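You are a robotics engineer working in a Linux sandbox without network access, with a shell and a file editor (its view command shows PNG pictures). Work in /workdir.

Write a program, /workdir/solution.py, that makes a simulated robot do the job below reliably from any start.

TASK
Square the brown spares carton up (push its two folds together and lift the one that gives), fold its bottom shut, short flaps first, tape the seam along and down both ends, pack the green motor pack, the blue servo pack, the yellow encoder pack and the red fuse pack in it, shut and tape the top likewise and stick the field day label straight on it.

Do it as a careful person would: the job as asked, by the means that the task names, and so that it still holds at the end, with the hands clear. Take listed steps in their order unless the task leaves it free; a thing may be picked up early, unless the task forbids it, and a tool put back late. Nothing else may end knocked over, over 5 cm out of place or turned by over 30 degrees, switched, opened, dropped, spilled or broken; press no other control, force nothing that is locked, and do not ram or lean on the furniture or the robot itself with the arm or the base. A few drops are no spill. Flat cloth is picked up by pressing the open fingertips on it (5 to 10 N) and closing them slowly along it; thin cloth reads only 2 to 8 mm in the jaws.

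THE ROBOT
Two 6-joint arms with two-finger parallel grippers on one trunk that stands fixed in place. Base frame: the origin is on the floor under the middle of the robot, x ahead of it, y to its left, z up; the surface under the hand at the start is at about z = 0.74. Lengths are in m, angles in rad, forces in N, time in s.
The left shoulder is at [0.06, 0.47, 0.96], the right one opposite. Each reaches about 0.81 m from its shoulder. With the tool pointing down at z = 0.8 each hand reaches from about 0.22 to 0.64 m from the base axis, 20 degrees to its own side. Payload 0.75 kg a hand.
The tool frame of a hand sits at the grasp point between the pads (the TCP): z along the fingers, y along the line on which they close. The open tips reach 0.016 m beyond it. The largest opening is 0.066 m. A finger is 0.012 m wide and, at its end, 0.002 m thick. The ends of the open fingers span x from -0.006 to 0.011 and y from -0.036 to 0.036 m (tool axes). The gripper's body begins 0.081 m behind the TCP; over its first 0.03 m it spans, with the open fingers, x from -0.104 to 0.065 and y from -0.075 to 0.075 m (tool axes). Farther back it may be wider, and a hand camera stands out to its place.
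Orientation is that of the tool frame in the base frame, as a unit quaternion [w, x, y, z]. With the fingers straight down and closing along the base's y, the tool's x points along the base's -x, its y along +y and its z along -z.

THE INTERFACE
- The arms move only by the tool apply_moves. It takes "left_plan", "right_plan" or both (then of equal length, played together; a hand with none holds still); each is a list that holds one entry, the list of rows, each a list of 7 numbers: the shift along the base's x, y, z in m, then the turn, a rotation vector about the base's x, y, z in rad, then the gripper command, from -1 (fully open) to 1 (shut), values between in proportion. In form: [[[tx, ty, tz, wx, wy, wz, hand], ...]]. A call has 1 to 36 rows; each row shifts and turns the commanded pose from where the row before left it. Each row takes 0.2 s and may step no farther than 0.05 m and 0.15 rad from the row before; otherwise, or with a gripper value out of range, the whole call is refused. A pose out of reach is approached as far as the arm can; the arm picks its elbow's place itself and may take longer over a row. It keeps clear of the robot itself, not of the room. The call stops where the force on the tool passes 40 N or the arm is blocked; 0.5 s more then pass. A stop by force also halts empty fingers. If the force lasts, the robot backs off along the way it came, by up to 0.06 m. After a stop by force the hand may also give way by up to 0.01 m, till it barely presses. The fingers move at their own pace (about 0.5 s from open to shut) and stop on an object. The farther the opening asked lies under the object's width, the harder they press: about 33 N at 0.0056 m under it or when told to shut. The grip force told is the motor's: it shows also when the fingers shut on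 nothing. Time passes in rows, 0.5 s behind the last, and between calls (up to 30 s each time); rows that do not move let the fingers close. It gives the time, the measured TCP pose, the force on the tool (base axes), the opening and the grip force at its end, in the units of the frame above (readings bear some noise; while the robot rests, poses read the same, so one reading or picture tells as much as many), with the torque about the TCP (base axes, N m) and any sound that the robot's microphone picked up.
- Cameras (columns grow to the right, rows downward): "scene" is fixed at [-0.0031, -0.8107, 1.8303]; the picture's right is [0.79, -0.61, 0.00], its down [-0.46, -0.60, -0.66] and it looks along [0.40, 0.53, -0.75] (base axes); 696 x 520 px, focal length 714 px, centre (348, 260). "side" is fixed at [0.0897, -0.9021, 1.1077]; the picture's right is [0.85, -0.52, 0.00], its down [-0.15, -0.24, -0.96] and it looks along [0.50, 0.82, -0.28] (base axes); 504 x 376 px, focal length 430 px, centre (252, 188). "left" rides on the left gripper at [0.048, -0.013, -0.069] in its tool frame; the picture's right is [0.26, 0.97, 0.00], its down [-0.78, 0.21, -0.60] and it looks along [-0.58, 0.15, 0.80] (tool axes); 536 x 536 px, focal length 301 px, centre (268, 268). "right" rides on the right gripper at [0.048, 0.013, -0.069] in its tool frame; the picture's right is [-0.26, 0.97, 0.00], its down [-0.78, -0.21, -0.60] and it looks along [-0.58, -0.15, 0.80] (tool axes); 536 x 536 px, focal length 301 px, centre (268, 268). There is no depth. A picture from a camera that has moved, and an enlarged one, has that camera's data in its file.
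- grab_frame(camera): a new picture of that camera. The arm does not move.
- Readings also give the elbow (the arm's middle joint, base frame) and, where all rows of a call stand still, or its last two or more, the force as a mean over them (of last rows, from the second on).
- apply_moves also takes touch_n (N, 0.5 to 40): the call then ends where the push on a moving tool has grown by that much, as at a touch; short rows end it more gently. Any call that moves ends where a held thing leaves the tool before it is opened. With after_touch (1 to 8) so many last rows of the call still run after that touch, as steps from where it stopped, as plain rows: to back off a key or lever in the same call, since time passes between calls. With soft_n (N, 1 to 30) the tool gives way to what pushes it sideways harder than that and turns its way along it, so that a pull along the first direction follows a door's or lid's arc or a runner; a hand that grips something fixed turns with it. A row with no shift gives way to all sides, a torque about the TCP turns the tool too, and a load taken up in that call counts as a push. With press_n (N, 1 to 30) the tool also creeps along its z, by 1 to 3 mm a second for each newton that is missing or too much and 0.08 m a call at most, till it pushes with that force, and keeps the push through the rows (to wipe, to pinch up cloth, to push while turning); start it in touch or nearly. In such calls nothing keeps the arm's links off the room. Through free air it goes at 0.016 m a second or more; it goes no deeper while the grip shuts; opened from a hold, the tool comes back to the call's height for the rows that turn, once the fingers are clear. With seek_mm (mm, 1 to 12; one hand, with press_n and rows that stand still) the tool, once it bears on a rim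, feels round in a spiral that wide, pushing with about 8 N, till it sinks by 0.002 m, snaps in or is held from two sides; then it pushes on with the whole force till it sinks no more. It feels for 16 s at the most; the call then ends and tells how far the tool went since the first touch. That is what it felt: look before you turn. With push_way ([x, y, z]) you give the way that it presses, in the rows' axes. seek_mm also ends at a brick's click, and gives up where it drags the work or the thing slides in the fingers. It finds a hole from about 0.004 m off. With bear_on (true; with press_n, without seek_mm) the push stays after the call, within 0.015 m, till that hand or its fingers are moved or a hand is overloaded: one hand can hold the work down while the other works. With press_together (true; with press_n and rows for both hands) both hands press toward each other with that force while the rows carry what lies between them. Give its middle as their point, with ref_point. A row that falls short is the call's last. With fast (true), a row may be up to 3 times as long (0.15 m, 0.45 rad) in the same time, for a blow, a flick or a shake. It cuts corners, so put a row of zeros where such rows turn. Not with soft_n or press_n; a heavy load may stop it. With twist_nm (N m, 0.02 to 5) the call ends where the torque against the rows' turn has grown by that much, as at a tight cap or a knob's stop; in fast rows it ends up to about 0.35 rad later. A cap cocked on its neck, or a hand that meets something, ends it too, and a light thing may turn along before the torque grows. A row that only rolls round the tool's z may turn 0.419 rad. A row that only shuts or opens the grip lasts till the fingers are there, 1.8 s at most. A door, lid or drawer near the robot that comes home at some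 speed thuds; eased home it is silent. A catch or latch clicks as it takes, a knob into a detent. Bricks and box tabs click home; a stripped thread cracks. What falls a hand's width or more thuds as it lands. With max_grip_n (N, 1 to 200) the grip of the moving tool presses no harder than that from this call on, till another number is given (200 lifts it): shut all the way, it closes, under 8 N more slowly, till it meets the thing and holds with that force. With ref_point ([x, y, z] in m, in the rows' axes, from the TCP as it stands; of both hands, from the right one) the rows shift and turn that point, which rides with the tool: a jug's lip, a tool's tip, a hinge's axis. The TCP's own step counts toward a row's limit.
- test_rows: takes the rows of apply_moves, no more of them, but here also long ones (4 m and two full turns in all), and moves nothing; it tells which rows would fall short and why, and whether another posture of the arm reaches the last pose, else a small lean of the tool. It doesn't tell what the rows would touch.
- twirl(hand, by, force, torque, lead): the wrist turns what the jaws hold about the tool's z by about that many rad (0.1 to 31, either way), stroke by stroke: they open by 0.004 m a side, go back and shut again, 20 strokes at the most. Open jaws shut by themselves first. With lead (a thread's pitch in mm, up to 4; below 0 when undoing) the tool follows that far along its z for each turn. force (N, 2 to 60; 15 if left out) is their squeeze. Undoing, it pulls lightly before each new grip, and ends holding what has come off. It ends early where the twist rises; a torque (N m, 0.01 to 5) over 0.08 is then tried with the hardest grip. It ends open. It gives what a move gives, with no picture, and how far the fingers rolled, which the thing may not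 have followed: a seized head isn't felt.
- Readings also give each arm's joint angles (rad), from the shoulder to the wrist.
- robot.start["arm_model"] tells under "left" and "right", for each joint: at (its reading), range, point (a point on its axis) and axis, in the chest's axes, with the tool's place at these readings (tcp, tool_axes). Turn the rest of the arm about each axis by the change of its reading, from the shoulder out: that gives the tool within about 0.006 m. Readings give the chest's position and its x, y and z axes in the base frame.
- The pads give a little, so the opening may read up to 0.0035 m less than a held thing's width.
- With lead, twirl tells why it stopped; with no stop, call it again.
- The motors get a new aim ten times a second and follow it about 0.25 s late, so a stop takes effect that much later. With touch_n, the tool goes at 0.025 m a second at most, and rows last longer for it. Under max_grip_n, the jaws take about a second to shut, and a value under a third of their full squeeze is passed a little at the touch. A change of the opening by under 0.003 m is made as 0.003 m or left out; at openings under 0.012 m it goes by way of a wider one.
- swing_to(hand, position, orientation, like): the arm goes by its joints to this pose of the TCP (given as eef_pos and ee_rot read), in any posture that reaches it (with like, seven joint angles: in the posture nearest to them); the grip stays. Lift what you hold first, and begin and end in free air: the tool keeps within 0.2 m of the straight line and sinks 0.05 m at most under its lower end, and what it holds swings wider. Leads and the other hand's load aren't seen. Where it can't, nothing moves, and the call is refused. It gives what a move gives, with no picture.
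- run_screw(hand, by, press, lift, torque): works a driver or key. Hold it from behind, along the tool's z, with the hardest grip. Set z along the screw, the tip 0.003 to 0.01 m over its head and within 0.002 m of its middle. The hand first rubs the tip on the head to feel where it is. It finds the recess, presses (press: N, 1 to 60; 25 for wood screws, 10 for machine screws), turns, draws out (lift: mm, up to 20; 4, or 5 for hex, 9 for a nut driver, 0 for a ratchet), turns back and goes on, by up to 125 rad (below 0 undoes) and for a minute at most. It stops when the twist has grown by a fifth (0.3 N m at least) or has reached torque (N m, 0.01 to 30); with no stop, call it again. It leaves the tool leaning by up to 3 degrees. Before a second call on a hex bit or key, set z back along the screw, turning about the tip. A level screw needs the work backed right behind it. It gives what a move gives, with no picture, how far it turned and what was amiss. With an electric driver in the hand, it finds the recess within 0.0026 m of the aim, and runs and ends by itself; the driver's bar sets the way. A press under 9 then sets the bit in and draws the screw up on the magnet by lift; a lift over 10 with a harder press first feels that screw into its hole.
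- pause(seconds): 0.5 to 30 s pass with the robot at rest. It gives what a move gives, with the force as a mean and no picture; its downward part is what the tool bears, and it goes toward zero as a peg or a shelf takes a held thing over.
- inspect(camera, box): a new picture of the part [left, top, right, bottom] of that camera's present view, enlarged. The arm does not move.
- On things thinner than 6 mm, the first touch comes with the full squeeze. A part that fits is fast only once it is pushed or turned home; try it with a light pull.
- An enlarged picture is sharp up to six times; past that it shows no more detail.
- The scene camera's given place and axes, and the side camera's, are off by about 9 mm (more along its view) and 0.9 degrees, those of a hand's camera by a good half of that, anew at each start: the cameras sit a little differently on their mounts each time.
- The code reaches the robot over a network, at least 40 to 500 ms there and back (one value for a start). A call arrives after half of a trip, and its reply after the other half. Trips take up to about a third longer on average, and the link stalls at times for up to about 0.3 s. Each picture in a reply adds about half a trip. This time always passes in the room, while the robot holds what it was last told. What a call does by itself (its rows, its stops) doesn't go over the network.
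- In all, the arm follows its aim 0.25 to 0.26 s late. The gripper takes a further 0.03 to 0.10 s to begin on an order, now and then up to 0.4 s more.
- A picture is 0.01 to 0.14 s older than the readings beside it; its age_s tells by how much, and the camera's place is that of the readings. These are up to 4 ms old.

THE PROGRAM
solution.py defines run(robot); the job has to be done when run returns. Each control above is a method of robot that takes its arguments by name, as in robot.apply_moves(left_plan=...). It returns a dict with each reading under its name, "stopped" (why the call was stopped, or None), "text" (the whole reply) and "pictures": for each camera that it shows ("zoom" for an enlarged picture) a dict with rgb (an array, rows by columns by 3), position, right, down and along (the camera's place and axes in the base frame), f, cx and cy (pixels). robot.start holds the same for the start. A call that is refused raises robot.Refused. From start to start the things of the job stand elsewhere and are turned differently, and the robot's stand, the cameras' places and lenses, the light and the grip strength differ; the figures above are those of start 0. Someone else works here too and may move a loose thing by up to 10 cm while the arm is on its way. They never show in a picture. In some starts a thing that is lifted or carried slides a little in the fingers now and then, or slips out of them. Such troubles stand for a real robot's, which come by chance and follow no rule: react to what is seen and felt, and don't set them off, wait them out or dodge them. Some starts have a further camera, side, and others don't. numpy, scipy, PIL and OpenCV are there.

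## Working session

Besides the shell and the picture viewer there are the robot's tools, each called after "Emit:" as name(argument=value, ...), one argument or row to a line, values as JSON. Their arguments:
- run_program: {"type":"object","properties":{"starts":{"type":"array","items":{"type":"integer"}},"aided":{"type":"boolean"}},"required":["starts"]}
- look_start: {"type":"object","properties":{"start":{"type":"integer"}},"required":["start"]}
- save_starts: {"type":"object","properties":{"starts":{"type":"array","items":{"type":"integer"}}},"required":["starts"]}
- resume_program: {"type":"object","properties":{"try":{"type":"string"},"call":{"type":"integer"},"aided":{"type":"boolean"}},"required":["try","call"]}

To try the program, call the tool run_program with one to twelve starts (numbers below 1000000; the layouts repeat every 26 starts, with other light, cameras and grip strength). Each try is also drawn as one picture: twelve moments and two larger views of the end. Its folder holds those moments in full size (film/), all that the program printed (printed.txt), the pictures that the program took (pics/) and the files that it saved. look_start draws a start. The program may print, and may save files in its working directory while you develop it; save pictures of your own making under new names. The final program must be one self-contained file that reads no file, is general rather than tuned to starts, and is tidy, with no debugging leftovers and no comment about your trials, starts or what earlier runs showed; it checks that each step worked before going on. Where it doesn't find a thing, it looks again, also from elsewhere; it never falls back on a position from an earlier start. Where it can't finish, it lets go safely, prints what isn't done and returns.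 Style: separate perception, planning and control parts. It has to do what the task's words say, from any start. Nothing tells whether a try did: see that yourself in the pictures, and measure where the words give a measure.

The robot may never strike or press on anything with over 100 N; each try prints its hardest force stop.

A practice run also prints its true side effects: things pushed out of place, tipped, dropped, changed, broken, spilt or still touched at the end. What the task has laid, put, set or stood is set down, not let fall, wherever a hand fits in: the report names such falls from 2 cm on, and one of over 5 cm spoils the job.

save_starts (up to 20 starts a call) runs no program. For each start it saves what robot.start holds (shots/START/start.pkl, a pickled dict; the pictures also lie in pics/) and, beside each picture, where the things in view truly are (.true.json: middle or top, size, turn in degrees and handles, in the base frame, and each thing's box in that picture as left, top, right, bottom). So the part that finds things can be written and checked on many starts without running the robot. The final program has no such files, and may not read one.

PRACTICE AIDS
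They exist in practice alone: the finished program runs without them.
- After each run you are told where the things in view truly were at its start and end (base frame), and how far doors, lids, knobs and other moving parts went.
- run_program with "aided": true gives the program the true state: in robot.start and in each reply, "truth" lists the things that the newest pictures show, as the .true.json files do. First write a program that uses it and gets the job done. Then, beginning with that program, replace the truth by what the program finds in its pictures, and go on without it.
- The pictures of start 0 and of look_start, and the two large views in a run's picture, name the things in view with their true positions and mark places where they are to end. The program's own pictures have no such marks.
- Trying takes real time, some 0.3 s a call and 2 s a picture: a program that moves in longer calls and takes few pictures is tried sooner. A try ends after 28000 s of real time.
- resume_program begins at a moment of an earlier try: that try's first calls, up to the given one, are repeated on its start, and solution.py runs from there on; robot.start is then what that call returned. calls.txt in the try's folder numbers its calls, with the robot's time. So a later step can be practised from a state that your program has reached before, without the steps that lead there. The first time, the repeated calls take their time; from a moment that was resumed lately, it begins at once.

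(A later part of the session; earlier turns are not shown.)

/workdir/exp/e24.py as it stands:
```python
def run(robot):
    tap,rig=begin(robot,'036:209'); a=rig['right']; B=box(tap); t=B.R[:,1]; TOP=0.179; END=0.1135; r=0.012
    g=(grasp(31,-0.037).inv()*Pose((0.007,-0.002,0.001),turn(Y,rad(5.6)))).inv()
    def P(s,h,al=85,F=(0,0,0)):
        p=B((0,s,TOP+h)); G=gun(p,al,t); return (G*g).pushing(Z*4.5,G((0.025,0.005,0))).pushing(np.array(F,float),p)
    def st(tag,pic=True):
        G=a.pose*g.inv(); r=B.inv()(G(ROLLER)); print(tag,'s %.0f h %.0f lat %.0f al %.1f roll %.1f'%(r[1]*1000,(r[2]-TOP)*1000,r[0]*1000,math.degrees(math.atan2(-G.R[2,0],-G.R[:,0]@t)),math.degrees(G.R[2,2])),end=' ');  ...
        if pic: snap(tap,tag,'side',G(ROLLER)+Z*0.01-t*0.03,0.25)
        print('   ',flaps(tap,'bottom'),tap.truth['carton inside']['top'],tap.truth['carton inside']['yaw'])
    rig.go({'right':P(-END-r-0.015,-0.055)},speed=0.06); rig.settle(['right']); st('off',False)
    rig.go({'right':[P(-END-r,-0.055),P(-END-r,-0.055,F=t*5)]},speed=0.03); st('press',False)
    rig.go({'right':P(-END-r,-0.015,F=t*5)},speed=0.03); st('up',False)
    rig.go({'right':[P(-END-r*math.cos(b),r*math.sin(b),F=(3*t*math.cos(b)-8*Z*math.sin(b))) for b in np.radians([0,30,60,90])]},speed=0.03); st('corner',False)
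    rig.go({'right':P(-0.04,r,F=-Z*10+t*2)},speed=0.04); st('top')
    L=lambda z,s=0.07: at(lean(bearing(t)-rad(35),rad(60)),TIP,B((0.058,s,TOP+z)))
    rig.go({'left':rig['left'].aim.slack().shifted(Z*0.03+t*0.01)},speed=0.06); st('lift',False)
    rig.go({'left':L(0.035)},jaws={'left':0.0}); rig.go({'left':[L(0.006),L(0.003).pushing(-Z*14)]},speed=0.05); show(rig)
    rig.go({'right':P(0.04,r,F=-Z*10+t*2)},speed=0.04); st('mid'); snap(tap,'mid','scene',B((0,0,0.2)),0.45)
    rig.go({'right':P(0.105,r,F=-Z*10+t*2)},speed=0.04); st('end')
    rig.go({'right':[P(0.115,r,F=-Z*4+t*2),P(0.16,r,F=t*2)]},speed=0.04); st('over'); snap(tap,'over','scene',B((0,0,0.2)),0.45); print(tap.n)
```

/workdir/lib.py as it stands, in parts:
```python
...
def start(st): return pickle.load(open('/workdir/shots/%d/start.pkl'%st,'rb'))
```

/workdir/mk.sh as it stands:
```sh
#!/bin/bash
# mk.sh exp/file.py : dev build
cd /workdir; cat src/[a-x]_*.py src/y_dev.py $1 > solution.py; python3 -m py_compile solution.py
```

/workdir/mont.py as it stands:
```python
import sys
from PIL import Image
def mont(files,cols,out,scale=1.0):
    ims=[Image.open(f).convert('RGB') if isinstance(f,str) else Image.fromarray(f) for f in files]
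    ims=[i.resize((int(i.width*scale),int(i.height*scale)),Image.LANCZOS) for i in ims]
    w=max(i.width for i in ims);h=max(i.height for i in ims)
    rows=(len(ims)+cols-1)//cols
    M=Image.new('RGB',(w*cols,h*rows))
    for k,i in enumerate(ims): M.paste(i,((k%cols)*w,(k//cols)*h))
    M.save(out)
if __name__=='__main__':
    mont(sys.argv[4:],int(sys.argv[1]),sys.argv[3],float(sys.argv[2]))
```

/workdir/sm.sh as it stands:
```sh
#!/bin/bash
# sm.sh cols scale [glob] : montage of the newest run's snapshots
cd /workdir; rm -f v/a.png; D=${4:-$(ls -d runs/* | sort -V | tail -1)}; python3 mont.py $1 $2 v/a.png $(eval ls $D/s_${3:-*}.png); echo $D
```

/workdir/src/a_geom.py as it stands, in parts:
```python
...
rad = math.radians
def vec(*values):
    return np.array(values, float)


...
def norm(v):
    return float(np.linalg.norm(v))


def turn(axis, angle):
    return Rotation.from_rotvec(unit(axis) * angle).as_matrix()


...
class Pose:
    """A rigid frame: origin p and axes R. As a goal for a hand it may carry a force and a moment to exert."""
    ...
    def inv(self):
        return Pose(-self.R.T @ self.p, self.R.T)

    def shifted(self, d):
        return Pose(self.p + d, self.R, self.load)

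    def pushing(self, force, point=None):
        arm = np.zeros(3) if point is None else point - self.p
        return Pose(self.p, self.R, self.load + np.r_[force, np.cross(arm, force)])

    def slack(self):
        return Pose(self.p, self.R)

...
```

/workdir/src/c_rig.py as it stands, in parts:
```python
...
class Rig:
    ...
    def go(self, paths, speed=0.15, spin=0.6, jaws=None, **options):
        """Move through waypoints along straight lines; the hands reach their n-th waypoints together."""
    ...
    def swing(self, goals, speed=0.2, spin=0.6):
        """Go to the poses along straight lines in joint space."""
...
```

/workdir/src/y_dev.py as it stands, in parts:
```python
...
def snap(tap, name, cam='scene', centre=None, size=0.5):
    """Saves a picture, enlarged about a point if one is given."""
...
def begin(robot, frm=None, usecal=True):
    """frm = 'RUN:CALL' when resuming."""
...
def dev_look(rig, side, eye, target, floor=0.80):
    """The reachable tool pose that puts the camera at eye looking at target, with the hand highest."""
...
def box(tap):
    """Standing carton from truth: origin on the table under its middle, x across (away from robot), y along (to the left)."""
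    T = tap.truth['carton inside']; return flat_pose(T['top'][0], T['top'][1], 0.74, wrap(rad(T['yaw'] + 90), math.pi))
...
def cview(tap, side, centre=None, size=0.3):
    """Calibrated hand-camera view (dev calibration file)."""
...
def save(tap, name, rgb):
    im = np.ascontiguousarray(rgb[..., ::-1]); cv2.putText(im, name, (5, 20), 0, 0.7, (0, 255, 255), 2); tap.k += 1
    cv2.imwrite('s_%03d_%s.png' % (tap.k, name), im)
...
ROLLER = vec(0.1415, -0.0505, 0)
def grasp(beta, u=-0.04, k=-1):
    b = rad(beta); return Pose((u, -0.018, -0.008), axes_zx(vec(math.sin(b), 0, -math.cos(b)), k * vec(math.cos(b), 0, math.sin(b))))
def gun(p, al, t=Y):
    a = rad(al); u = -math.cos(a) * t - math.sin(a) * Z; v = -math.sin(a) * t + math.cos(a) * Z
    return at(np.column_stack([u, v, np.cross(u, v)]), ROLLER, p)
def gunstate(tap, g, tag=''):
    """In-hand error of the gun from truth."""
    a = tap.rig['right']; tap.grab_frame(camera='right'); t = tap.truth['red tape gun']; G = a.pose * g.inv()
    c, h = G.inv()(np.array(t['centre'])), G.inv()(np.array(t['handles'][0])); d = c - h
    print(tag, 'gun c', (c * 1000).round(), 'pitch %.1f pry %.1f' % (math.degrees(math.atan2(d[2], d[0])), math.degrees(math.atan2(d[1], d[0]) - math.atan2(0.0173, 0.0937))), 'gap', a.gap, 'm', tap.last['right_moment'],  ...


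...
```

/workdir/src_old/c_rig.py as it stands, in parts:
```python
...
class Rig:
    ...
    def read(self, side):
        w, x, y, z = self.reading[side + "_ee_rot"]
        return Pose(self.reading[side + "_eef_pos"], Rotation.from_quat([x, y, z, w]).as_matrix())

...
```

Emit:
resume_program(
  try="036_start25",
  call=209,
  aided=true,
)

```text
start 25: the program ran to its end; ended at 341 s after 28 calls; force stops 1, the hardest at 43 N; side effects: sp gun is still touched; sp carton back bottom is still touched; sp carton front bottom is still touched; picture: runs/038_start25/film.png
truly, at the start (base frame, m): green motor pack middle [0.439, 0.077, 0.76], turned -136.0 degrees; brown spares carton inside top [0.475, -0.175, 0.818], turned -90.0 degrees; blue servo pack middle [0.533, 0.196, 0.757], turned -100.0 degrees; yellow encoder pack middle [0.448, 0.231, 0.759], turned -25.0 degrees; red fuse pack middle [0.541, 0.092, 0.752], turned -51.0 degrees; field day label middle [0.625, 0.07, 0.815], turned -90.0 degrees; brown spares carton left bottom flap middle [0.435, -0.14, 0.748], turned to 0.0 degrees (shut 90.0, open 0.0); brown spares carton front bottom flap middle [0.431, -0.175, 0.742], turned to 0.0 degrees (shut 90.0, open 0.0); brown spares carton left wall middle [0.52, -0.14, 0.748], turned to 2.0 degrees (shut 90.0, open 0.0); brown spares carton back bottom flap middle [0.431, -0.325, 0.751], turned to 0.0 degrees (shut 90.0, open 0.0); brown spares carton right bottom flap middle [0.435, -0.36, 0.744], turned to -0.0 degrees (shut 90.0, open 0.0); brown spares carton back wall middle [0.52, -0.325, 0.751], turned to 178.0 degrees (shut 90.0, open 0.0); brown spares carton left top flap middle [0.605, -0.14, 0.748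], turned to 0.0 degrees (shut 90.0, open 0.0); brown spares carton front top flap middle [0.609, -0.175, 0.742], turned to 0.0 degrees (shut 90.0, open 0.0); brown spares carton right wall middle [0.52, -0.36, 0.744], turned to 2.0 degrees (shut 90.0, open 0.0)
truly, at the end (base frame, m): brown spares carton middle [0.422, 0.084, 0.88], turned -118.0 degrees; green motor pack middle [0.42, 0.34, 0.76], turned -177.0 degrees; yellow encoder pack middle [0.402, 0.409, 0.759], turned 1.0 degrees; red fuse pack middle [0.516, 0.284, 0.752], turned 6.0 degrees; field day label middle [0.624, 0.069, 0.816], turned -92.0 degrees; brown spares carton back bottom flap middle [0.533, 0.018, 0.942], turned to 54.2 degrees (shut 90.0, open 0.0); brown spares carton right bottom flap middle [0.459, -0.022, 0.92], turned to 88.9 degrees (shut 90.0, open 0.0); red tape gun middle [0.431, -0.007, 1.087], turned -95.0 degrees; brown spares carton front bottom flap middle [0.444, 0.073, 0.963], turned to 25.9 degrees (shut 90.0, open 0.0); brown spares carton left bottom flap middle [0.525, 0.109, 0.92], turned to 88.7 degrees (shut 90.0, open 0.0); brown spares carton back wall middle [0.554, 0.006, 0.866], turned to 92.6 degrees (shut 90.0, open 0.0); brown spares carton right wall middle [0.435, -0.053, 0.873], turned to 87.4 degrees (shut 90.0, open 0.0); brown spares carton left wall middle [0.541, 0.144, 0.873], turned to 87.4 degrees (shut 90.0, open 0.0); brown spares carton right top flap middle [0.429, -0.05, 0.788], turned to -0.0 degrees (shut 90.0, open 0.0); brown spares carton back top flap middle [0.549, 0.009, 0.778], turned to -2.1 degrees (shut 90.0, open 0.0); brown spares carton front top flap middle [0.416, 0.088, 0.791], turned to 0.9 degrees (shut 90.0, open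 0.0)
truly, parts that move: brown spares carton left bottom flap turns from 90 (shut) to 0 (open) degrees: 0 at the start, 0 to 90 on the way, 88.7 at the end; brown spares carton front bottom flap turns from 90 (shut) to 0 (open) degrees: 0 at the start, 0 to 90.3 on the way, 25.9 at the end; brown spares carton left wall turns from 90 (shut) to 0 (open) degrees: 2 at the start, 2 to 89.6 on the way, 87.4 at the end; brown spares carton back bottom flap turns from 90 (shut) to 0 (open) degrees: 0 at the start, 0 to 90.3 on the way, 54.2 at the end; brown spares carton right bottom flap turns from 90 (shut) to 0 (open) degrees: -0 at the start, -0 to 90 on the way, 88.9 at the end; brown spares carton back wall turns from 90 (shut) to 0 (open) degrees: 178 at the start, 90.4 to 178 on the way, 92.6 at the end; brown spares carton left top flap turns from 90 (shut) to 0 (open) degrees: 0 at the start, 0 to 0 on the way, 0 at the end; brown spares carton front top flap turns from 90 (shut) to 0 (open) degrees: 0 at the start, 0 to 1.4 on the way, 0.9 at the end
off s -142 h -57 lat -1 al 84.9 roll 0.2  gun c [-0. -0.  0.] pitch 0.0 pry -0.5 gap 0.0218 m [0.16, -0.04, 0.04] f [ 0.3  0.8 -4. ]  213
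    l=90.0 r=90.0 f=90.3 b=90.3 [0.445, -0.088, 0.911] -75.0
press s -121 h -54 lat 2 al 86.1 roll -0.3  gun c [-1.  1.  0.] pitch 0.2 pry 2.1 gap 0.0223 m [-0.89, -0.19, -0.07] f [-0.1 -6.8 -5.9]  215
    l=90.0 r=90.0 f=90.3 b=90.3 [0.445, -0.088, 0.911] -75.0
up s -119 h -18 lat 2 al 86.3 roll 0.0  gun c [-1.  1.  0.] pitch -0.7 pry 2.5 gap 0.0225 m [-0.6, -0.29, 0.04] f [ 2.8 -3.2 -6.4]  217
    l=90.0 r=90.0 f=90.3 b=90.3 [0.445, -0.088, 0.911] -75.0
corner s -122 h -11 lat -14 al 83.4 roll 3.4  gun c [ 1.  1. -1.] pitch -2.3 pry 1.7 gap 0.0221 m [0.12, -0.05, 0.05] f [-3.6 -3.7 -5.1]  219
    l=90.0 r=90.0 f=90.3 b=90.3 [0.445, -0.088, 0.911] -75.0
top s -89 h -8 lat -1 al 78.3 roll 3.0  gun c [-1.  9. -1.] pitch -1.4 pry 11.0 gap 0.0248 m [-1.08, -0.48, 0.16] f [  0.3 -11.   -6. ]  221
    l=90.0 r=90.0 f=90.3 b=90.3 [0.445, -0.088, 0.911] -75.0
lift s -40 h -8 lat -11 al 84.4 roll 2.7  gun c [ 3.  4. -4.] pitch -6.1 pry 4.6 gap 0.0225 m [-0.08, -0.05, -0.08] f [-2.6 -5.  -5.2]  224
    l=88.2 r=88.5 f=57.4 b=63.0 [0.433, -0.016, 0.911] -72.0
 |l p[0.492 0.004 0.97 ] e[0. 0. 0.] r[0. 0. 0.] f[ 0. -1.  2.] g0.0 |r p[ 0.467 -0.135  1.098] e[ -6.   6. -20.] r[-0.  3. -0.] f[-0. -1. -3.] g22.5
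mid s 12 h -12 lat -6 al 81.4 roll 3.1  gun c [ 2.  7. -1.] pitch -2.1 pry 6.9 gap 0.0231 m [-0.78, -0.13, -0.01] f [ -1.8 -10.5  -4.8]  228
    l=88.7 r=88.8 f=50.1 b=55.0 [0.433, -0.016, 0.911] -72.0
end s 61 h -13 lat 0 al 79.2 roll 3.3  gun c [-4. 14.  4.] pitch 6.1 pry 15.9 gap 0.0265 m [-1.25, -0.21, 0.09] f [ -2.2 -15.6  -5. ]  232
    l=88.7 r=88.9 f=40.5 b=58.9 [0.487, 0.036, 0.915] -104.0
over s 123 h 16 lat 15 al 81.6 roll -0.0  gun c [-3. 12.  7.] pitch 7.2 pry 14.8 gap 0.0254 m [-0.94, -0.4, 0.44] f [ -1.9 -16.9 -10.2]  235
    l=88.7 r=88.9 f=25.9 b=54.3 [0.493, 0.046, 0.917] -118.0
237
```

```bash
cd /workdir; ./sm.sh 3 0.9
```

```text
runs/038_start25
```

View /workdir/v/a.png

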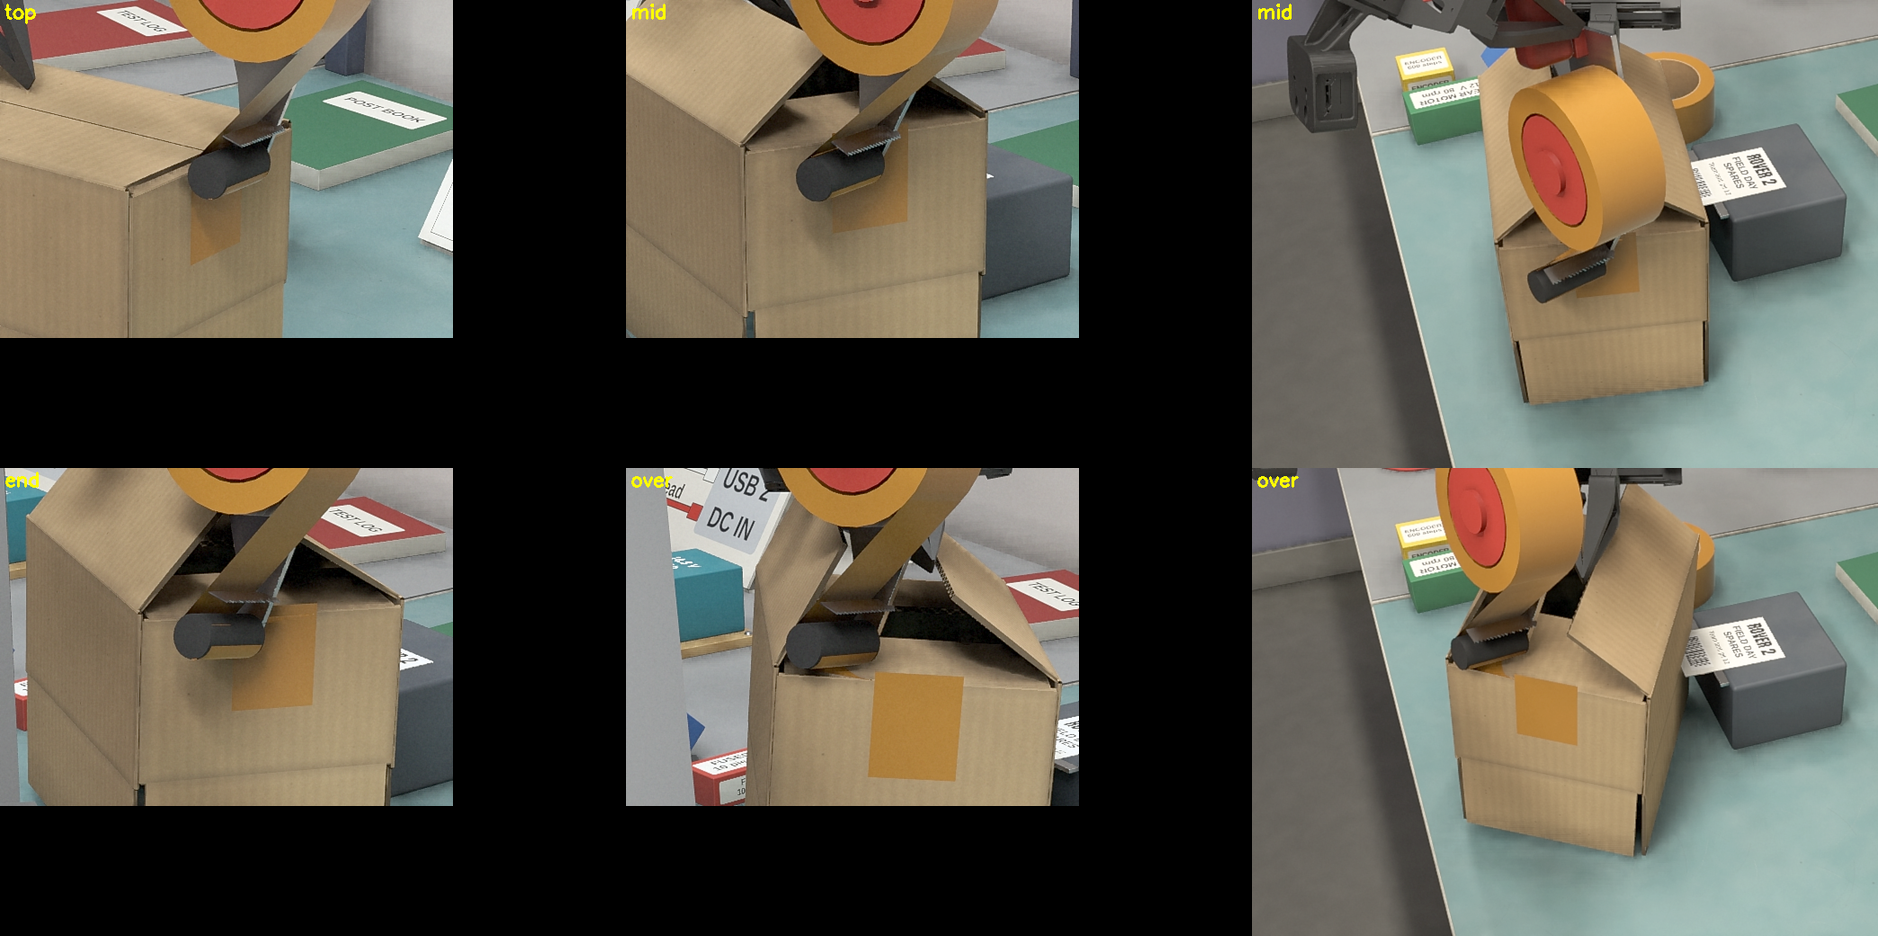

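```bash
cd /workdir; python3 - <<'EOF'
s=open('exp/e24.py').read()
a=s.index("    rig.go({'right':P(-END-r,-0.015"); b=s.index("    L=lambda")
s=s[:a]+"""    rig.go({'right':[P(-END-r,-0.015,F=t*5),P(-END-r,0.0,F=t*2+Z*2),P(-END-r+0.004,0.02,F=Z*2)]},speed=0.03); st('up')
    rig.go({'right':[P(-END+0.015,0.02,F=t*2),P(-END+0.018,r,F=-Z*9)]},speed=0.03); st('corner')
    rig.go({'right':P(-0.04,r,F=-Z*9+t*2)},speed=0.04); st('top')
    if not robot.start.get('dry') and B.inv()((a.pose*g.inv())(ROLLER))[2]<TOP: return
"""+s[b:]
s=s.replace('Z*10','Z*9').replace("st('press',False)","pass").replace("st('off',False)","pass")
open('exp/e24.py','w').write(s)
EOF
./mk.sh exp/e24.py; python3 dry.py 036:209
```

```text
dry ok, t=339
```

Emit:
resume_program(
  try="036_start25",
  call=209,
  aided=true,
)

```text
start 25: the program ran to its end; ended at 341 s after 28 calls; force stops 0; side effects: sp carton back bottom is still touched; sp gun is still touched; picture: runs/039_start25/film.png
truly, at the start (base frame, m): green motor pack middle [0.439, 0.077, 0.76], turned -136.0 degrees; brown spares carton inside top [0.475, -0.175, 0.818], turned -90.0 degrees; blue servo pack middle [0.533, 0.196, 0.757], turned -100.0 degrees; yellow encoder pack middle [0.448, 0.231, 0.759], turned -25.0 degrees; red fuse pack middle [0.541, 0.092, 0.752], turned -51.0 degrees; field day label middle [0.625, 0.07, 0.815], turned -90.0 degrees; brown spares carton left bottom flap middle [0.435, -0.14, 0.748], turned to 0.0 degrees (shut 90.0, open 0.0); brown spares carton front bottom flap middle [0.431, -0.175, 0.742], turned to 0.0 degrees (shut 90.0, open 0.0); brown spares carton left wall middle [0.52, -0.14, 0.748], turned to 2.0 degrees (shut 90.0, open 0.0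); brown spares carton back bottom flap middle [0.431, -0.325, 0.751], turned to 0.0 degrees (shut 90.0, open 0.0); brown spares carton right bottom flap middle [0.435, -0.36, 0.744], turned to -0.0 degrees (shut 90.0, open 0.0); brown spares carton back wall middle [0.52, -0.325, 0.751], turned to 178.0 degrees (shut 90.0, open 0.0); brown spares carton left top flap middle [0.605, -0.14, 0.748], turned to 0.0 degrees (shut 90.0, open 0.0); brown spares carton front top flap middle [0.609, -0.175, 0.742], turned to 0.0 degrees (shut 90.0, open 0.0); brown spares carton right wall middle [0.52, -0.36, 0.744], turned to 2.0 degrees (shut 90.0, open 0.0)
truly, at the end (base frame, m): brown spares carton middle [0.371, -0.109, 0.866], turned -75.0 degrees; green motor pack middle [0.42, 0.34, 0.76], turned -177.0 degrees; brown spares carton inside top [0.445, -0.088, 0.911], turned -75.0 degrees; blue servo pack middle [0.498, 0.378, 0.774], turned -173.0 degrees; yellow encoder pack middle [0.402, 0.409, 0.759], turned 1.0 degrees; red fuse pack middle [0.516, 0.284, 0.752], turned 6.0 degrees; field day label middle [0.625, 0.07, 0.815], turned -90.0 degrees; brown spares carton left bottom flap middle [0.425, -0.018, 0.913], turned to 90.2 degrees (shut 90.0, open 0.0); red tape gun middle [0.405, 0.038, 1.088], turned -49.0 degrees; brown spares carton back bottom flap middle [0.483, -0.08, 0.917], turned to 90.3 degrees (shut 90.0, open 0.0); brown spares carton left wall middle [0.416, 0.019, 0.866], turned to 89.0 degrees (shut 90.0, open 0.0); brown spares carton back wall middle [0.52, -0.07, 0.866], turned to 91.0 degrees (shut 90.0, open 0.0); brown spares carton front bottom flap middle [0.408, -0.098, 0.917], turned to 90.3 degrees (shut 90.0, open 0.0);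 brown spares carton right bottom flap middle [0.465, -0.16, 0.913], turned to 90.3 degrees (shut 90.0, open 0.0); brown spares carton back top flap middle [0.519, -0.07, 0.778], turned to 0.7 degrees (shut 90.0, open 0.0); brown spares carton right wall middle [0.475, -0.197, 0.866], turned to 89.0 degrees (shut 90.0, open 0.0)
truly, parts that move: brown spares carton left bottom flap turns from 90 (shut) to 0 (open) degrees: 0 at the start, 0 to 90.4 on the way, 90.2 at the end; brown spares carton front bottom flap turns from 90 (shut) to 0 (open) degrees: 0 at the start, 0 to 90.3 on the way, 90.3 at the end; brown spares carton left wall turns from 90 (shut) to 0 (open) degrees: 2 at the start, 2 to 89 on the way, 89 at the end; brown spares carton back bottom flap turns from 90 (shut) to 0 (open) degrees: 0 at the start, 0 to 90.4 on the way, 90.3 at the end; brown spares carton right bottom flap turns from 90 (shut) to 0 (open) degrees: -0 at the start, -0 to 90.3 on the way, 90.3 at the end; brown spares carton back wall turns from 90 (shut) to 0 (open) degrees: 178 at the start, 91 to 178 on the way, 91 at the end; brown spares carton left top flap turns from 90 (shut) to 0 (open) degrees: 0 at the start, 0 to 0 on the way, 0 at the end; brown spares carton front top flap turns from 90 (shut) to 0 (open) degrees: 0 at the start, 0 to 1.7 on the way, 1.2 at the end
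up s -120 h 24 lat 5 al 85.4 roll -1.0  gun c [ 1.  1. -0.] pitch -0.4 pry 1.0 gap 0.0218 m [0.16, -0.1, 0.02] f [ 1.   1.  -6.6]  215
    l=90.0 r=90.0 f=90.3 b=90.3 [0.445, -0.088, 0.911] -75.0
corner s -94 h 11 lat -1 al 85.2 roll 0.2  gun c [0. 0. 0.] pitch 0.3 pry -0.9 gap 0.0218 m [0.53, 0.25, -0.05] f [ 1.7  2.2 14.7]  218
    l=90.1 r=90.1 f=90.3 b=90.3 [0.444, -0.088, 0.911] -75.0
top s -34 h 11 lat -1 al 85.8 roll 0.2  gun c [ 1. -1.  1.] pitch 0.9 pry -1.2 gap 0.0218 m [0.27, -0.13, 0.03] f [-1.2 -4.   4.3]  221
    l=90.4 r=90.3 f=90.3 b=90.4 [0.444, -0.088, 0.911] -75.0
lift s -34 h 10 lat -1 al 85.7 roll 0.2  gun c [ 0. -0.  0.] pitch 0.3 pry -1.2 gap 0.0218 m [0.15, 0.06, 0.09] f [-0.9 -3.8  5.1]  224
    l=90.4 r=90.3 f=90.3 b=90.4 [0.445, -0.088, 0.911] -75.0
 |l p[0.489 0.007 0.934] e[2. 0. 2.] r[-1. -0.  0.] f[ 6. -5. 28.] g0.0 |r p[ 0.472 -0.137  1.116] e[-1.  4. -2.] r[ 1.  0. -0.] f[-0. -4.  4.] g21.8
mid s 46 h 11 lat -1 al 85.9 roll 0.2  gun c [ 1. -1.  1.] pitch 0.3 pry -1.0 gap 0.0218 m [0.23, 0.0, 0.08] f [-2.3 -4.6  3.4]  228
    l=90.3 r=90.3 f=90.3 b=90.3 [0.445, -0.088, 0.911] -75.0
end s 121 h -6 lat -16 al 85.7 roll 2.2  gun c [-0. -0.  2.] pitch 0.9 pry -1.2 gap 0.0218 m [0.25, -0.05, 0.04] f [-3.4 -6.6 -6.7]  232
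    l=90.3 r=90.3 f=90.3 b=90.3 [0.445, -0.088, 0.911] -75.0
over s 176 h 24 lat -2 al 87.6 roll -1.0  gun c [-1. -0.  2.] pitch 0.5 pry -1.3 gap 0.0218 m [0.12, -0.07, 0.08] f [-2.4 -8.1 -7.5]  235
    l=90.2 r=90.3 f=90.3 b=90.3 [0.445, -0.088, 0.911] -75.0
237
```

```bash
cd /workdir; ./sm.sh 4 0.75
```

```text
runs/039_start25
```

View /workdir/v/a.png

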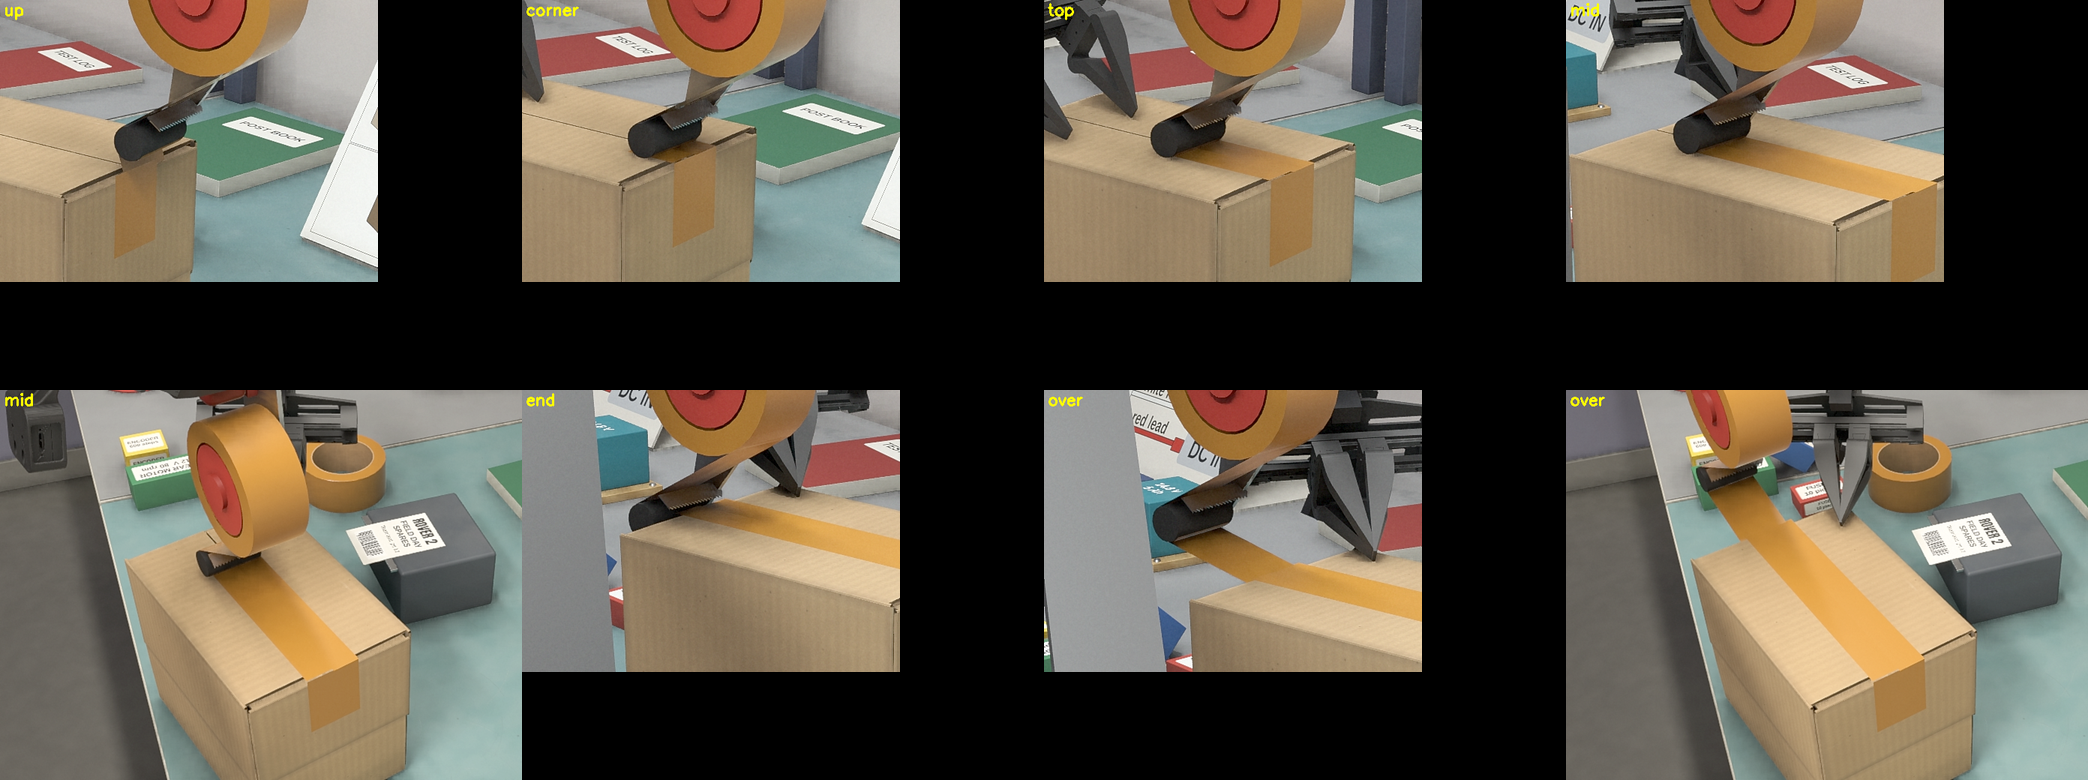

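```bash
cd /workdir; cat > exp/e25.py <<'EOF'
def run(robot):
    tap,rig=begin(robot,'039:230'); a=rig['right']; B=box(tap); t=B.R[:,1]; TOP=0.179; END=0.1135; r=0.012; BLADE=ROLLER+vec(-0.012,0.026,0)
    g=(grasp(31,-0.037).inv()*Pose((0.007,-0.002,0.001),turn(Y,rad(5.6)))).inv()
    def P(s,h,al=85,F=(0,0,0)):
        p=B((0,s,TOP+h)); G=gun(p,al,t); return (G*g).pushing(Z*4.5,G((0.025,0.005,0))).pushing(np.array(F,float),p)
    def Q(L,phi,al=85):
        d=B.R.T@gun(vec(0,0,0),al,t)(BLADE); return P(END+L*math.cos(rad(phi))-d[1],-L*math.sin(rad(phi))-d[2],al)
    def st(tag,pic=True):
        G=a.pose*g.inv(); r=B.inv()(G(BLADE))-(0,END,TOP); print(tag,'blade L %.0f phi %.0f lat %.0f al %.1f roll %.1f'%(norm(r[1:])*1000,-math.degrees(math.atan2(r[2],r[1])),r[0]*1000,math.degrees(math.atan2(-G.R[2,0],-G.R[:,0]@t)),math.degrees(G.R[2,2])),end=' '); gunstate(tap,g)
        if pic: save(tap,tag,cview(tap,'left').rgb); snap(tap,tag,'scene',B((0,END+0.02,TOP)),0.2)
    rig.go({'right':[P(0.085,r,F=-Z*9),P(0.098,r,F=-Z*3),P(0.115,r+0.002)]},speed=0.03); st('end',False)
    rig.go({'right':[Q(0.025,-30),Q(0.03,0),Q(0.036,40)]},speed=0.03); st('40')
    rig.go({'right':Q(0.041,58)},speed=0.03); st('58')
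    rig.go({'right':Q(0.046,75)},speed=0.03); st('75')
    rig.go({'right':Q(0.052,72)},speed=0.03); st('pull')
    print(tap.n)
EOF
./mk.sh exp/e25.py; python3 dry.py 039:230
```

```text
dry ok, t=346
```

Emit:
resume_program(
  try="039_start25",
  call=230,
  aided=true,
)

```text
start 25: the program ran to its end; ended at 348 s after 18 calls; force stops 0; side effects: sp carton back bottom is still touched; sp gun is still touched; picture: runs/040_start25/film.png
truly, at the start (base frame, m): green motor pack middle [0.439, 0.077, 0.76], turned -136.0 degrees; brown spares carton inside top [0.475, -0.175, 0.818], turned -90.0 degrees; blue servo pack middle [0.533, 0.196, 0.757], turned -100.0 degrees; yellow encoder pack middle [0.448, 0.231, 0.759], turned -25.0 degrees; red fuse pack middle [0.541, 0.092, 0.752], turned -51.0 degrees; field day label middle [0.625, 0.07, 0.815], turned -90.0 degrees; brown spares carton left bottom flap middle [0.435, -0.14, 0.748], turned to 0.0 degrees (shut 90.0, open 0.0); brown spares carton front bottom flap middle [0.431, -0.175, 0.742], turned to 0.0 degrees (shut 90.0, open 0.0); brown spares carton left wall middle [0.52, -0.14, 0.748], turned to 2.0 degrees (shut 90.0, open 0.0); brown spares carton back bottom flap middle [0.431, -0.325, 0.751], turned to 0.0 degrees (shut 90.0, open 0.0); brown spares carton right bottom flap middle [0.435, -0.36, 0.744], turned to -0.0 degrees (shut 90.0, open 0.0); brown spares carton back wall middle [0.52, -0.325, 0.751], turned to 178.0 degrees (shut 90.0, open 0.0); brown spares carton left top flap middle [0.605, -0.14, 0.748], turned to 0.0 degrees (shut 90.0, open 0.0); brown spares carton front top flap middle [0.609, -0.175, 0.742], turned to 0.0 degrees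 (shut 90.0, open 0.0); brown spares carton right wall middle [0.52, -0.36, 0.744], turned to 2.0 degrees (shut 90.0, open 0.0)
truly, at the end (base frame, m): brown spares carton middle [0.371, -0.109, 0.866], turned -75.0 degrees; green motor pack middle [0.42, 0.34, 0.76], turned -177.0 degrees; brown spares carton inside top [0.445, -0.088, 0.911], turned -75.0 degrees; blue servo pack middle [0.498, 0.378, 0.774], turned -173.0 degrees; yellow encoder pack middle [0.402, 0.409, 0.759], turned 1.0 degrees; red fuse pack middle [0.516, 0.284, 0.752], turned 6.0 degrees; field day label middle [0.625, 0.07, 0.815], turned -90.0 degrees; brown spares carton left bottom flap middle [0.425, -0.018, 0.913], turned to 90.1 degrees (shut 90.0, open 0.0); red tape gun middle [0.413, 0.028, 1.017], turned -57.0 degrees; brown spares carton back bottom flap middle [0.483, -0.08, 0.917], turned to 90.3 degrees (shut 90.0, open 0.0); brown spares carton left wall middle [0.416, 0.019, 0.866], turned to 89.0 degrees (shut 90.0, open 0.0); brown spares carton back wall middle [0.52, -0.07, 0.866], turned to 91.0 degrees (shut 90.0, open 0.0); brown spares carton front bottom flap middle [0.408, -0.098, 0.917], turned to 90.3 degrees (shut 90.0, open 0.0); brown spares carton left top flap middle [0.416, 0.019, 0.781], turned to -0.0 degrees (shut 90.0, open 0.0); brown spares carton right bottom flap middle [0.465, -0.16, 0.913], turned to 90.1 degrees (shut 90.0, open 0.0); brown spares carton back top flap middle [0.519, -0.07, 0.778], turned to 0.7 degrees (shut 90.0, open 0.0)
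truly, parts that move: brown spares carton left bottom flap turns from 90 (shut) to 0 (open) degrees: 0 at the start, 0 to 90.4 on the way, 90.1 at the end; brown spares carton front bottom flap turns from 90 (shut) to 0 (open) degrees: 0 at the start, 0 to 90.3 on the way, 90.3 at the end; brown spares carton left wall turns from 90 (shut) to 0 (open) degrees: 2 at the start, 2 to 89 on the way, 89 at the end; brown spares carton back bottom flap turns from 90 (shut) to 0 (open) degrees: 0 at the start, 0 to 90.4 on the way, 90.3 at the end; brown spares carton right bottom flap turns from 90 (shut) to 0 (open) degrees: -0 at the start, -0 to 90.3 on the way, 90.1 at the end; brown spares carton back wall turns from 90 (shut) to 0 (open) degrees: 178 at the start, 91 to 178 on the way, 91 at the end; brown spares carton left top flap turns from 90 (shut) to 0 (open) degrees: 0 at the start, 0 to 0 on the way, -0 at the end; brown spares carton front top flap turns from 90 (shut) to 0 (open) degrees: 0 at the start, 0 to 1.7 on the way, 1.2 at the end
end blade L 46 phi -120 lat 3 al 85.4 roll -1.0  gun c [0. 1. 1.] pitch 0.6 pry -0.4 gap 0.0218 m [0.17, 0.01, 0.08] f [-3.8 -5.8 -6.3]  232
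40 blade L 37 phi 38 lat 3 al 84.7 roll -0.4  gun c [-2. -0.  1.] pitch 0.6 pry -1.2 gap 0.0218 m [0.05, 0.11, -0.03] f [ 3.2 11.1 -2. ]  234
58 blade L 39 phi 55 lat 4 al 84.8 roll -0.5  gun c [-0. -1.  1.] pitch 0.6 pry -1.2 gap 0.0218 m [0.06, 0.09, -0.07] f [ 3.4 11.  -2.2]  238
75 blade L 40 phi 55 lat 3 al 86.2 roll -1.5  gun c [ 0. -0.  1.] pitch 0.7 pry -0.7 gap 0.0218 m [0.18, 0.21, -0.13] f [2.  9.5 0.7]  242
pull blade L 40 phi 55 lat 3 al 86.3 roll -1.4  gun c [-0.  0.  0.] pitch 0.7 pry -0.7 gap 0.0218 m [0.19, 0.05, 0.02] f [-2.4 -5.  -4. ]  246
248
```

```bash
cd /workdir; ./sm.sh 4 0.7
```

```text
runs/040_start25
```

View /workdir/v/a.png

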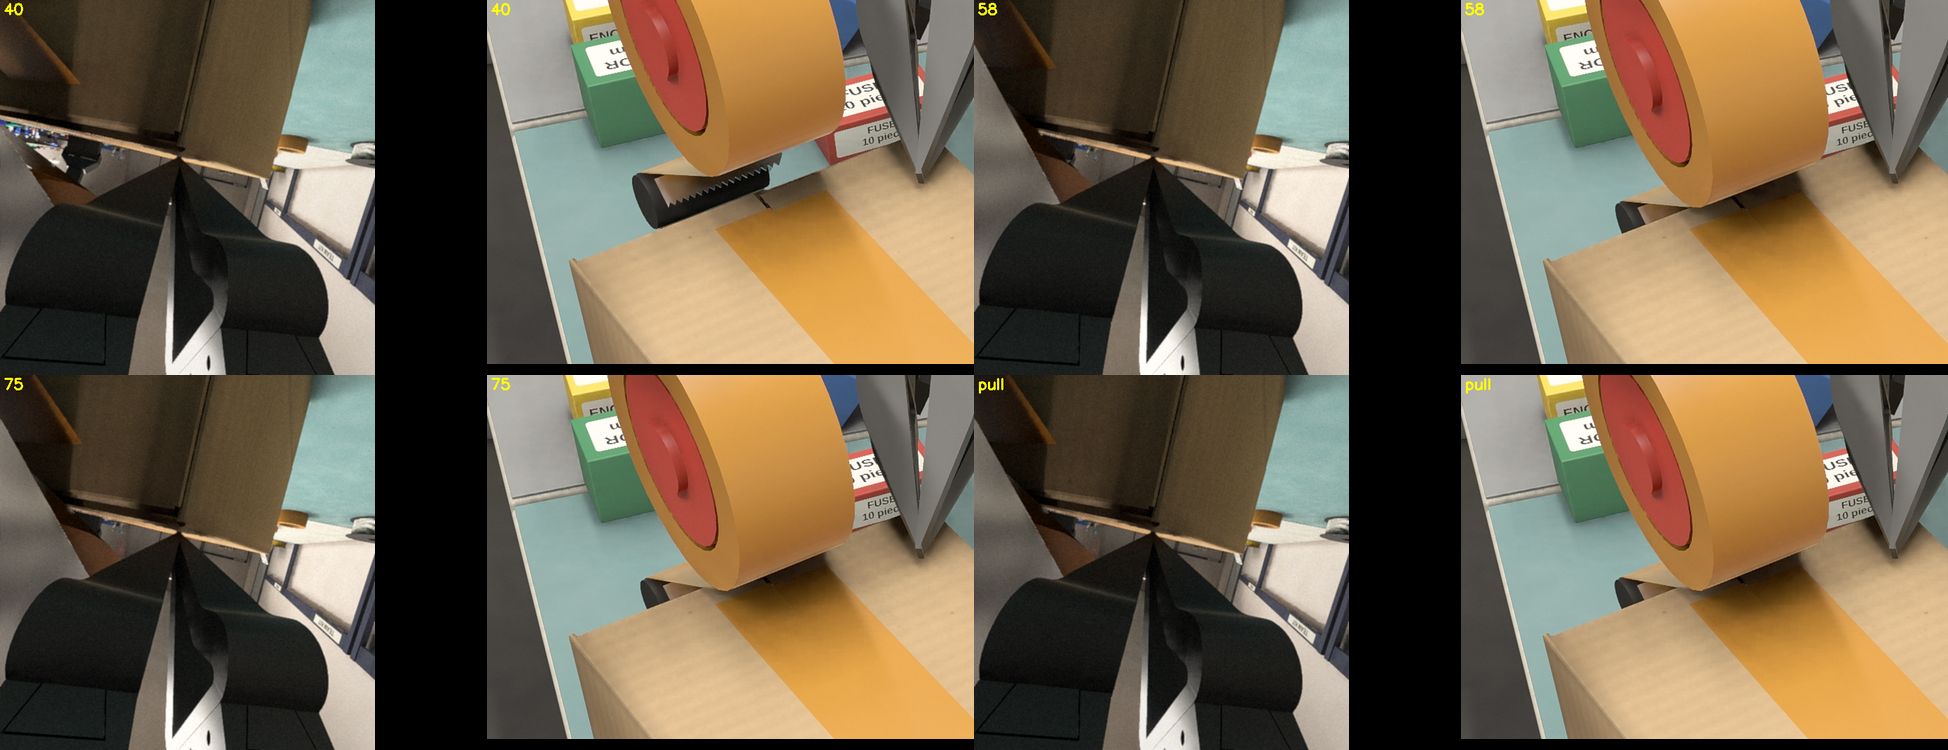

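```bash
cd /workdir; python3 - <<'EOF'
s=open('exp/e25.py').read()
a=s.index("    rig.go({'right':[P(0.085")
head=s[:a].replace('039:230','040:248')
open('exp/h26.py','w').write(head)
open('exp/e26.py','w').write(head+"""    rig.go({'left':rig['left'].aim.slack().shifted(Z*0.05+t*0.03)},speed=0.06)
    V=dev_look(rig,'left',B((0.11,END+0.13,TOP+0.0)),B((0,END+0.02,TOP-0.02)),floor=0.86)
    rig.go({'left':rig['left'].aim.shifted(Z*0.03+t*0.08)}); rig.swing({'left':V})
    def look(tag): st(tag,False); save(tap,tag,cview(tap,'left',B((0,END+0.02,TOP-0.015)),0.16).rgb)
    look('now')
    rig.go({'right':Q(0.055,40)},speed=0.03); look('out')
    rig.go({'right':Q(0.065,0)},speed=0.03); look('up')
    print(tap.n)
""")
EOF
./mk.sh exp/e26.py; python3 dry.py 040:248
```

```text
now blade L 40 phi 55 lat 3 al 86.3 roll -1.4  gun c [-0.  0.  1.] pitch 0.7 pry -0.7 gap 0.0218 m [0.19, 0.05, 0.02] f [-2.4 -5.  -4. ] stale 252
out blade L 51 phi 22 lat 1 al 86.2 roll -1.1  gun c [15. 24. -0.] pitch 0.4 pry -0.7 gap 0.0 m [0.19, 0.05, 0.02] f [-2.4 -5.  -4. ] stale 256

Traceback (most recent call last):
  File "/workdir/dry.py", line 48, in <module>
    with contextlib.redirect_stdout(buf if len(sys.argv)<3 else sys.stdout): G['run'](f)
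  File "/workdir/solution.py", line 588, in run
    rig.go({'right':Q(0.065,0)},speed=0.03); look('up')
  File "/workdir/solution.py", line 360, in go
    return self.play(steps, **options)
  File "/workdir/solution.py", line 332, in play
    tracks = {s: list(zip(poses, self[s].track(poses))) for s, poses in paths.items()}
  File "/workdir/solution.py", line 281, in track
    raise Trouble("a move of the %s arm is out of reach" % self.side)
<run_path>.Trouble: a move of the right arm is out of reach
```

```bash
cd /workdir; sed -i 's/Q(0.065,0)/Q(0.045,-10,92)/' exp/e26.py; ./mk.sh exp/e26.py; python3 dry.py 040:248
```

```text
dry ok, t=355
```

Emit:
resume_program(
  try="040_start25",
  call=248,
  aided=true,
)

```text
start 25: the program ran to its end; ended at 356 s after 14 calls; force stops 0; side effects: sp gun is still touched; picture: runs/041_start25/film.png
truly, at the start (base frame, m): green motor pack middle [0.439, 0.077, 0.76], turned -136.0 degrees; brown spares carton inside top [0.475, -0.175, 0.818], turned -90.0 degrees; blue servo pack middle [0.533, 0.196, 0.757], turned -100.0 degrees; yellow encoder pack middle [0.448, 0.231, 0.759], turned -25.0 degrees; red fuse pack middle [0.541, 0.092, 0.752], turned -51.0 degrees; field day label middle [0.625, 0.07, 0.815], turned -90.0 degrees; brown spares carton left bottom flap middle [0.435, -0.14, 0.748], turned to 0.0 degrees (shut 90.0, open 0.0); brown spares carton front bottom flap middle [0.431, -0.175, 0.742], turned to 0.0 degrees (shut 90.0, open 0.0); brown spares carton left wall middle [0.52, -0.14, 0.748], turned to 2.0 degrees (shut 90.0, open 0.0); brown spares carton back bottom flap middle [0.431, -0.325, 0.751], turned to 0.0 degrees (shut 90.0, open 0.0); brown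 spares carton right bottom flap middle [0.435, -0.36, 0.744], turned to -0.0 degrees (shut 90.0, open 0.0); brown spares carton back wall middle [0.52, -0.325, 0.751], turned to 178.0 degrees (shut 90.0, open 0.0); brown spares carton left top flap middle [0.605, -0.14, 0.748], turned to 0.0 degrees (shut 90.0, open 0.0); brown spares carton front top flap middle [0.609, -0.175, 0.742], turned to 0.0 degrees (shut 90.0, open 0.0); brown spares carton right wall middle [0.52, -0.36, 0.744], turned to 2.0 degrees (shut 90.0, open 0.0)
truly, at the end (base frame, m): brown spares carton middle [0.371, -0.109, 0.866], turned -75.0 degrees; green motor pack middle [0.42, 0.34, 0.76], turned -177.0 degrees; brown spares carton inside top [0.445, -0.088, 0.911], turned -75.0 degrees; blue servo pack middle [0.498, 0.378, 0.774], turned -173.0 degrees; yellow encoder pack middle [0.402, 0.409, 0.759], turned 1.0 degrees; red fuse pack middle [0.516, 0.284, 0.752], turned 6.0 degrees; field day label middle [0.625, 0.07, 0.815], turned -90.0 degrees; red tape gun middle [0.413, 0.038, 1.058], turned 103.0 degrees; brown spares carton left wall middle [0.416, 0.018, 0.866], turned to 89.0 degrees (shut 90.0, open 0.0); brown spares carton left bottom flap middle [0.425, -0.019, 0.913], turned to 90.0 degrees (shut 90.0, open 0.0); brown spares carton left top flap middle [0.416, 0.018, 0.782], turned to -0.0 degrees (shut 90.0, open 0.0); brown spares carton back bottom flap middle [0.483, -0.08, 0.917], turned to 90.3 degrees (shut 90.0, open 0.0); brown spares carton back wall middle [0.52, -0.07, 0.866], turned to 91.0 degrees (shut 90.0, open 0.0); brown spares carton front bottom flap middle [0.408, -0.099, 0.917], turned to 90.3 degrees (shut 90.0, open 0.0); brown spares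 carton back top flap middle [0.519, -0.07, 0.778], turned to 0.7 degrees (shut 90.0, open 0.0); brown spares carton right bottom flap middle [0.465, -0.16, 0.913], turned to 90.0 degrees (shut 90.0, open 0.0)
truly, parts that move: brown spares carton left bottom flap turns from 90 (shut) to 0 (open) degrees: 0 at the start, 0 to 90.3 on the way, 90 at the end; brown spares carton front bottom flap turns from 90 (shut) to 0 (open) degrees: 0 at the start, 0 to 90.3 on the way, 90.3 at the end; brown spares carton left wall turns from 90 (shut) to 0 (open) degrees: 2 at the start, 2 to 89 on the way, 89 at the end; brown spares carton back bottom flap turns from 90 (shut) to 0 (open) degrees: 0 at the start, 0 to 90.3 on the way, 90.3 at the end; brown spares carton right bottom flap turns from 90 (shut) to 0 (open) degrees: -0 at the start, -0 to 90.3 on the way, 90 at the end; brown spares carton back wall turns from 90 (shut) to 0 (open) degrees: 178 at the start, 91 to 178 on the way, 91 at the end; brown spares carton left top flap turns from 90 (shut) to 0 (open) degrees: 0 at the start, 0 to 0 on the way, -0 at the end; brown spares carton front top flap turns from 90 (shut) to 0 (open) degrees: 0 at the start, 0 to 1.2 on the way, 1.2 at the end
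now blade L 41 phi 55 lat 3 al 86.3 roll -1.5  gun c [-0.  1.  1.] pitch 0.7 pry -0.6 gap 0.0218 m [0.18, 0.02, -0.01] f [-1.  -3.8 -2.8]  252
out blade L 49 phi 29 lat 3 al 85.7 roll -1.3  gun c [-1. -0.  1.] pitch 0.5 pry -1.3 gap 0.0218 m [0.14, -0.09, 0.05] f [-3.7 -9.3 -6. ]  256
up blade L 47 phi -12 lat 4 al 91.9 roll -0.8  gun c [1. 1. 1.] pitch 0.9 pry -1.1 gap 0.0218 m [0.01, 0.0, -0.08] f [ 4.1  9.8 -2.2]  260
262
```

```bash
cd /workdir; ./sm.sh 3 1
```

```text
runs/041_start25
```

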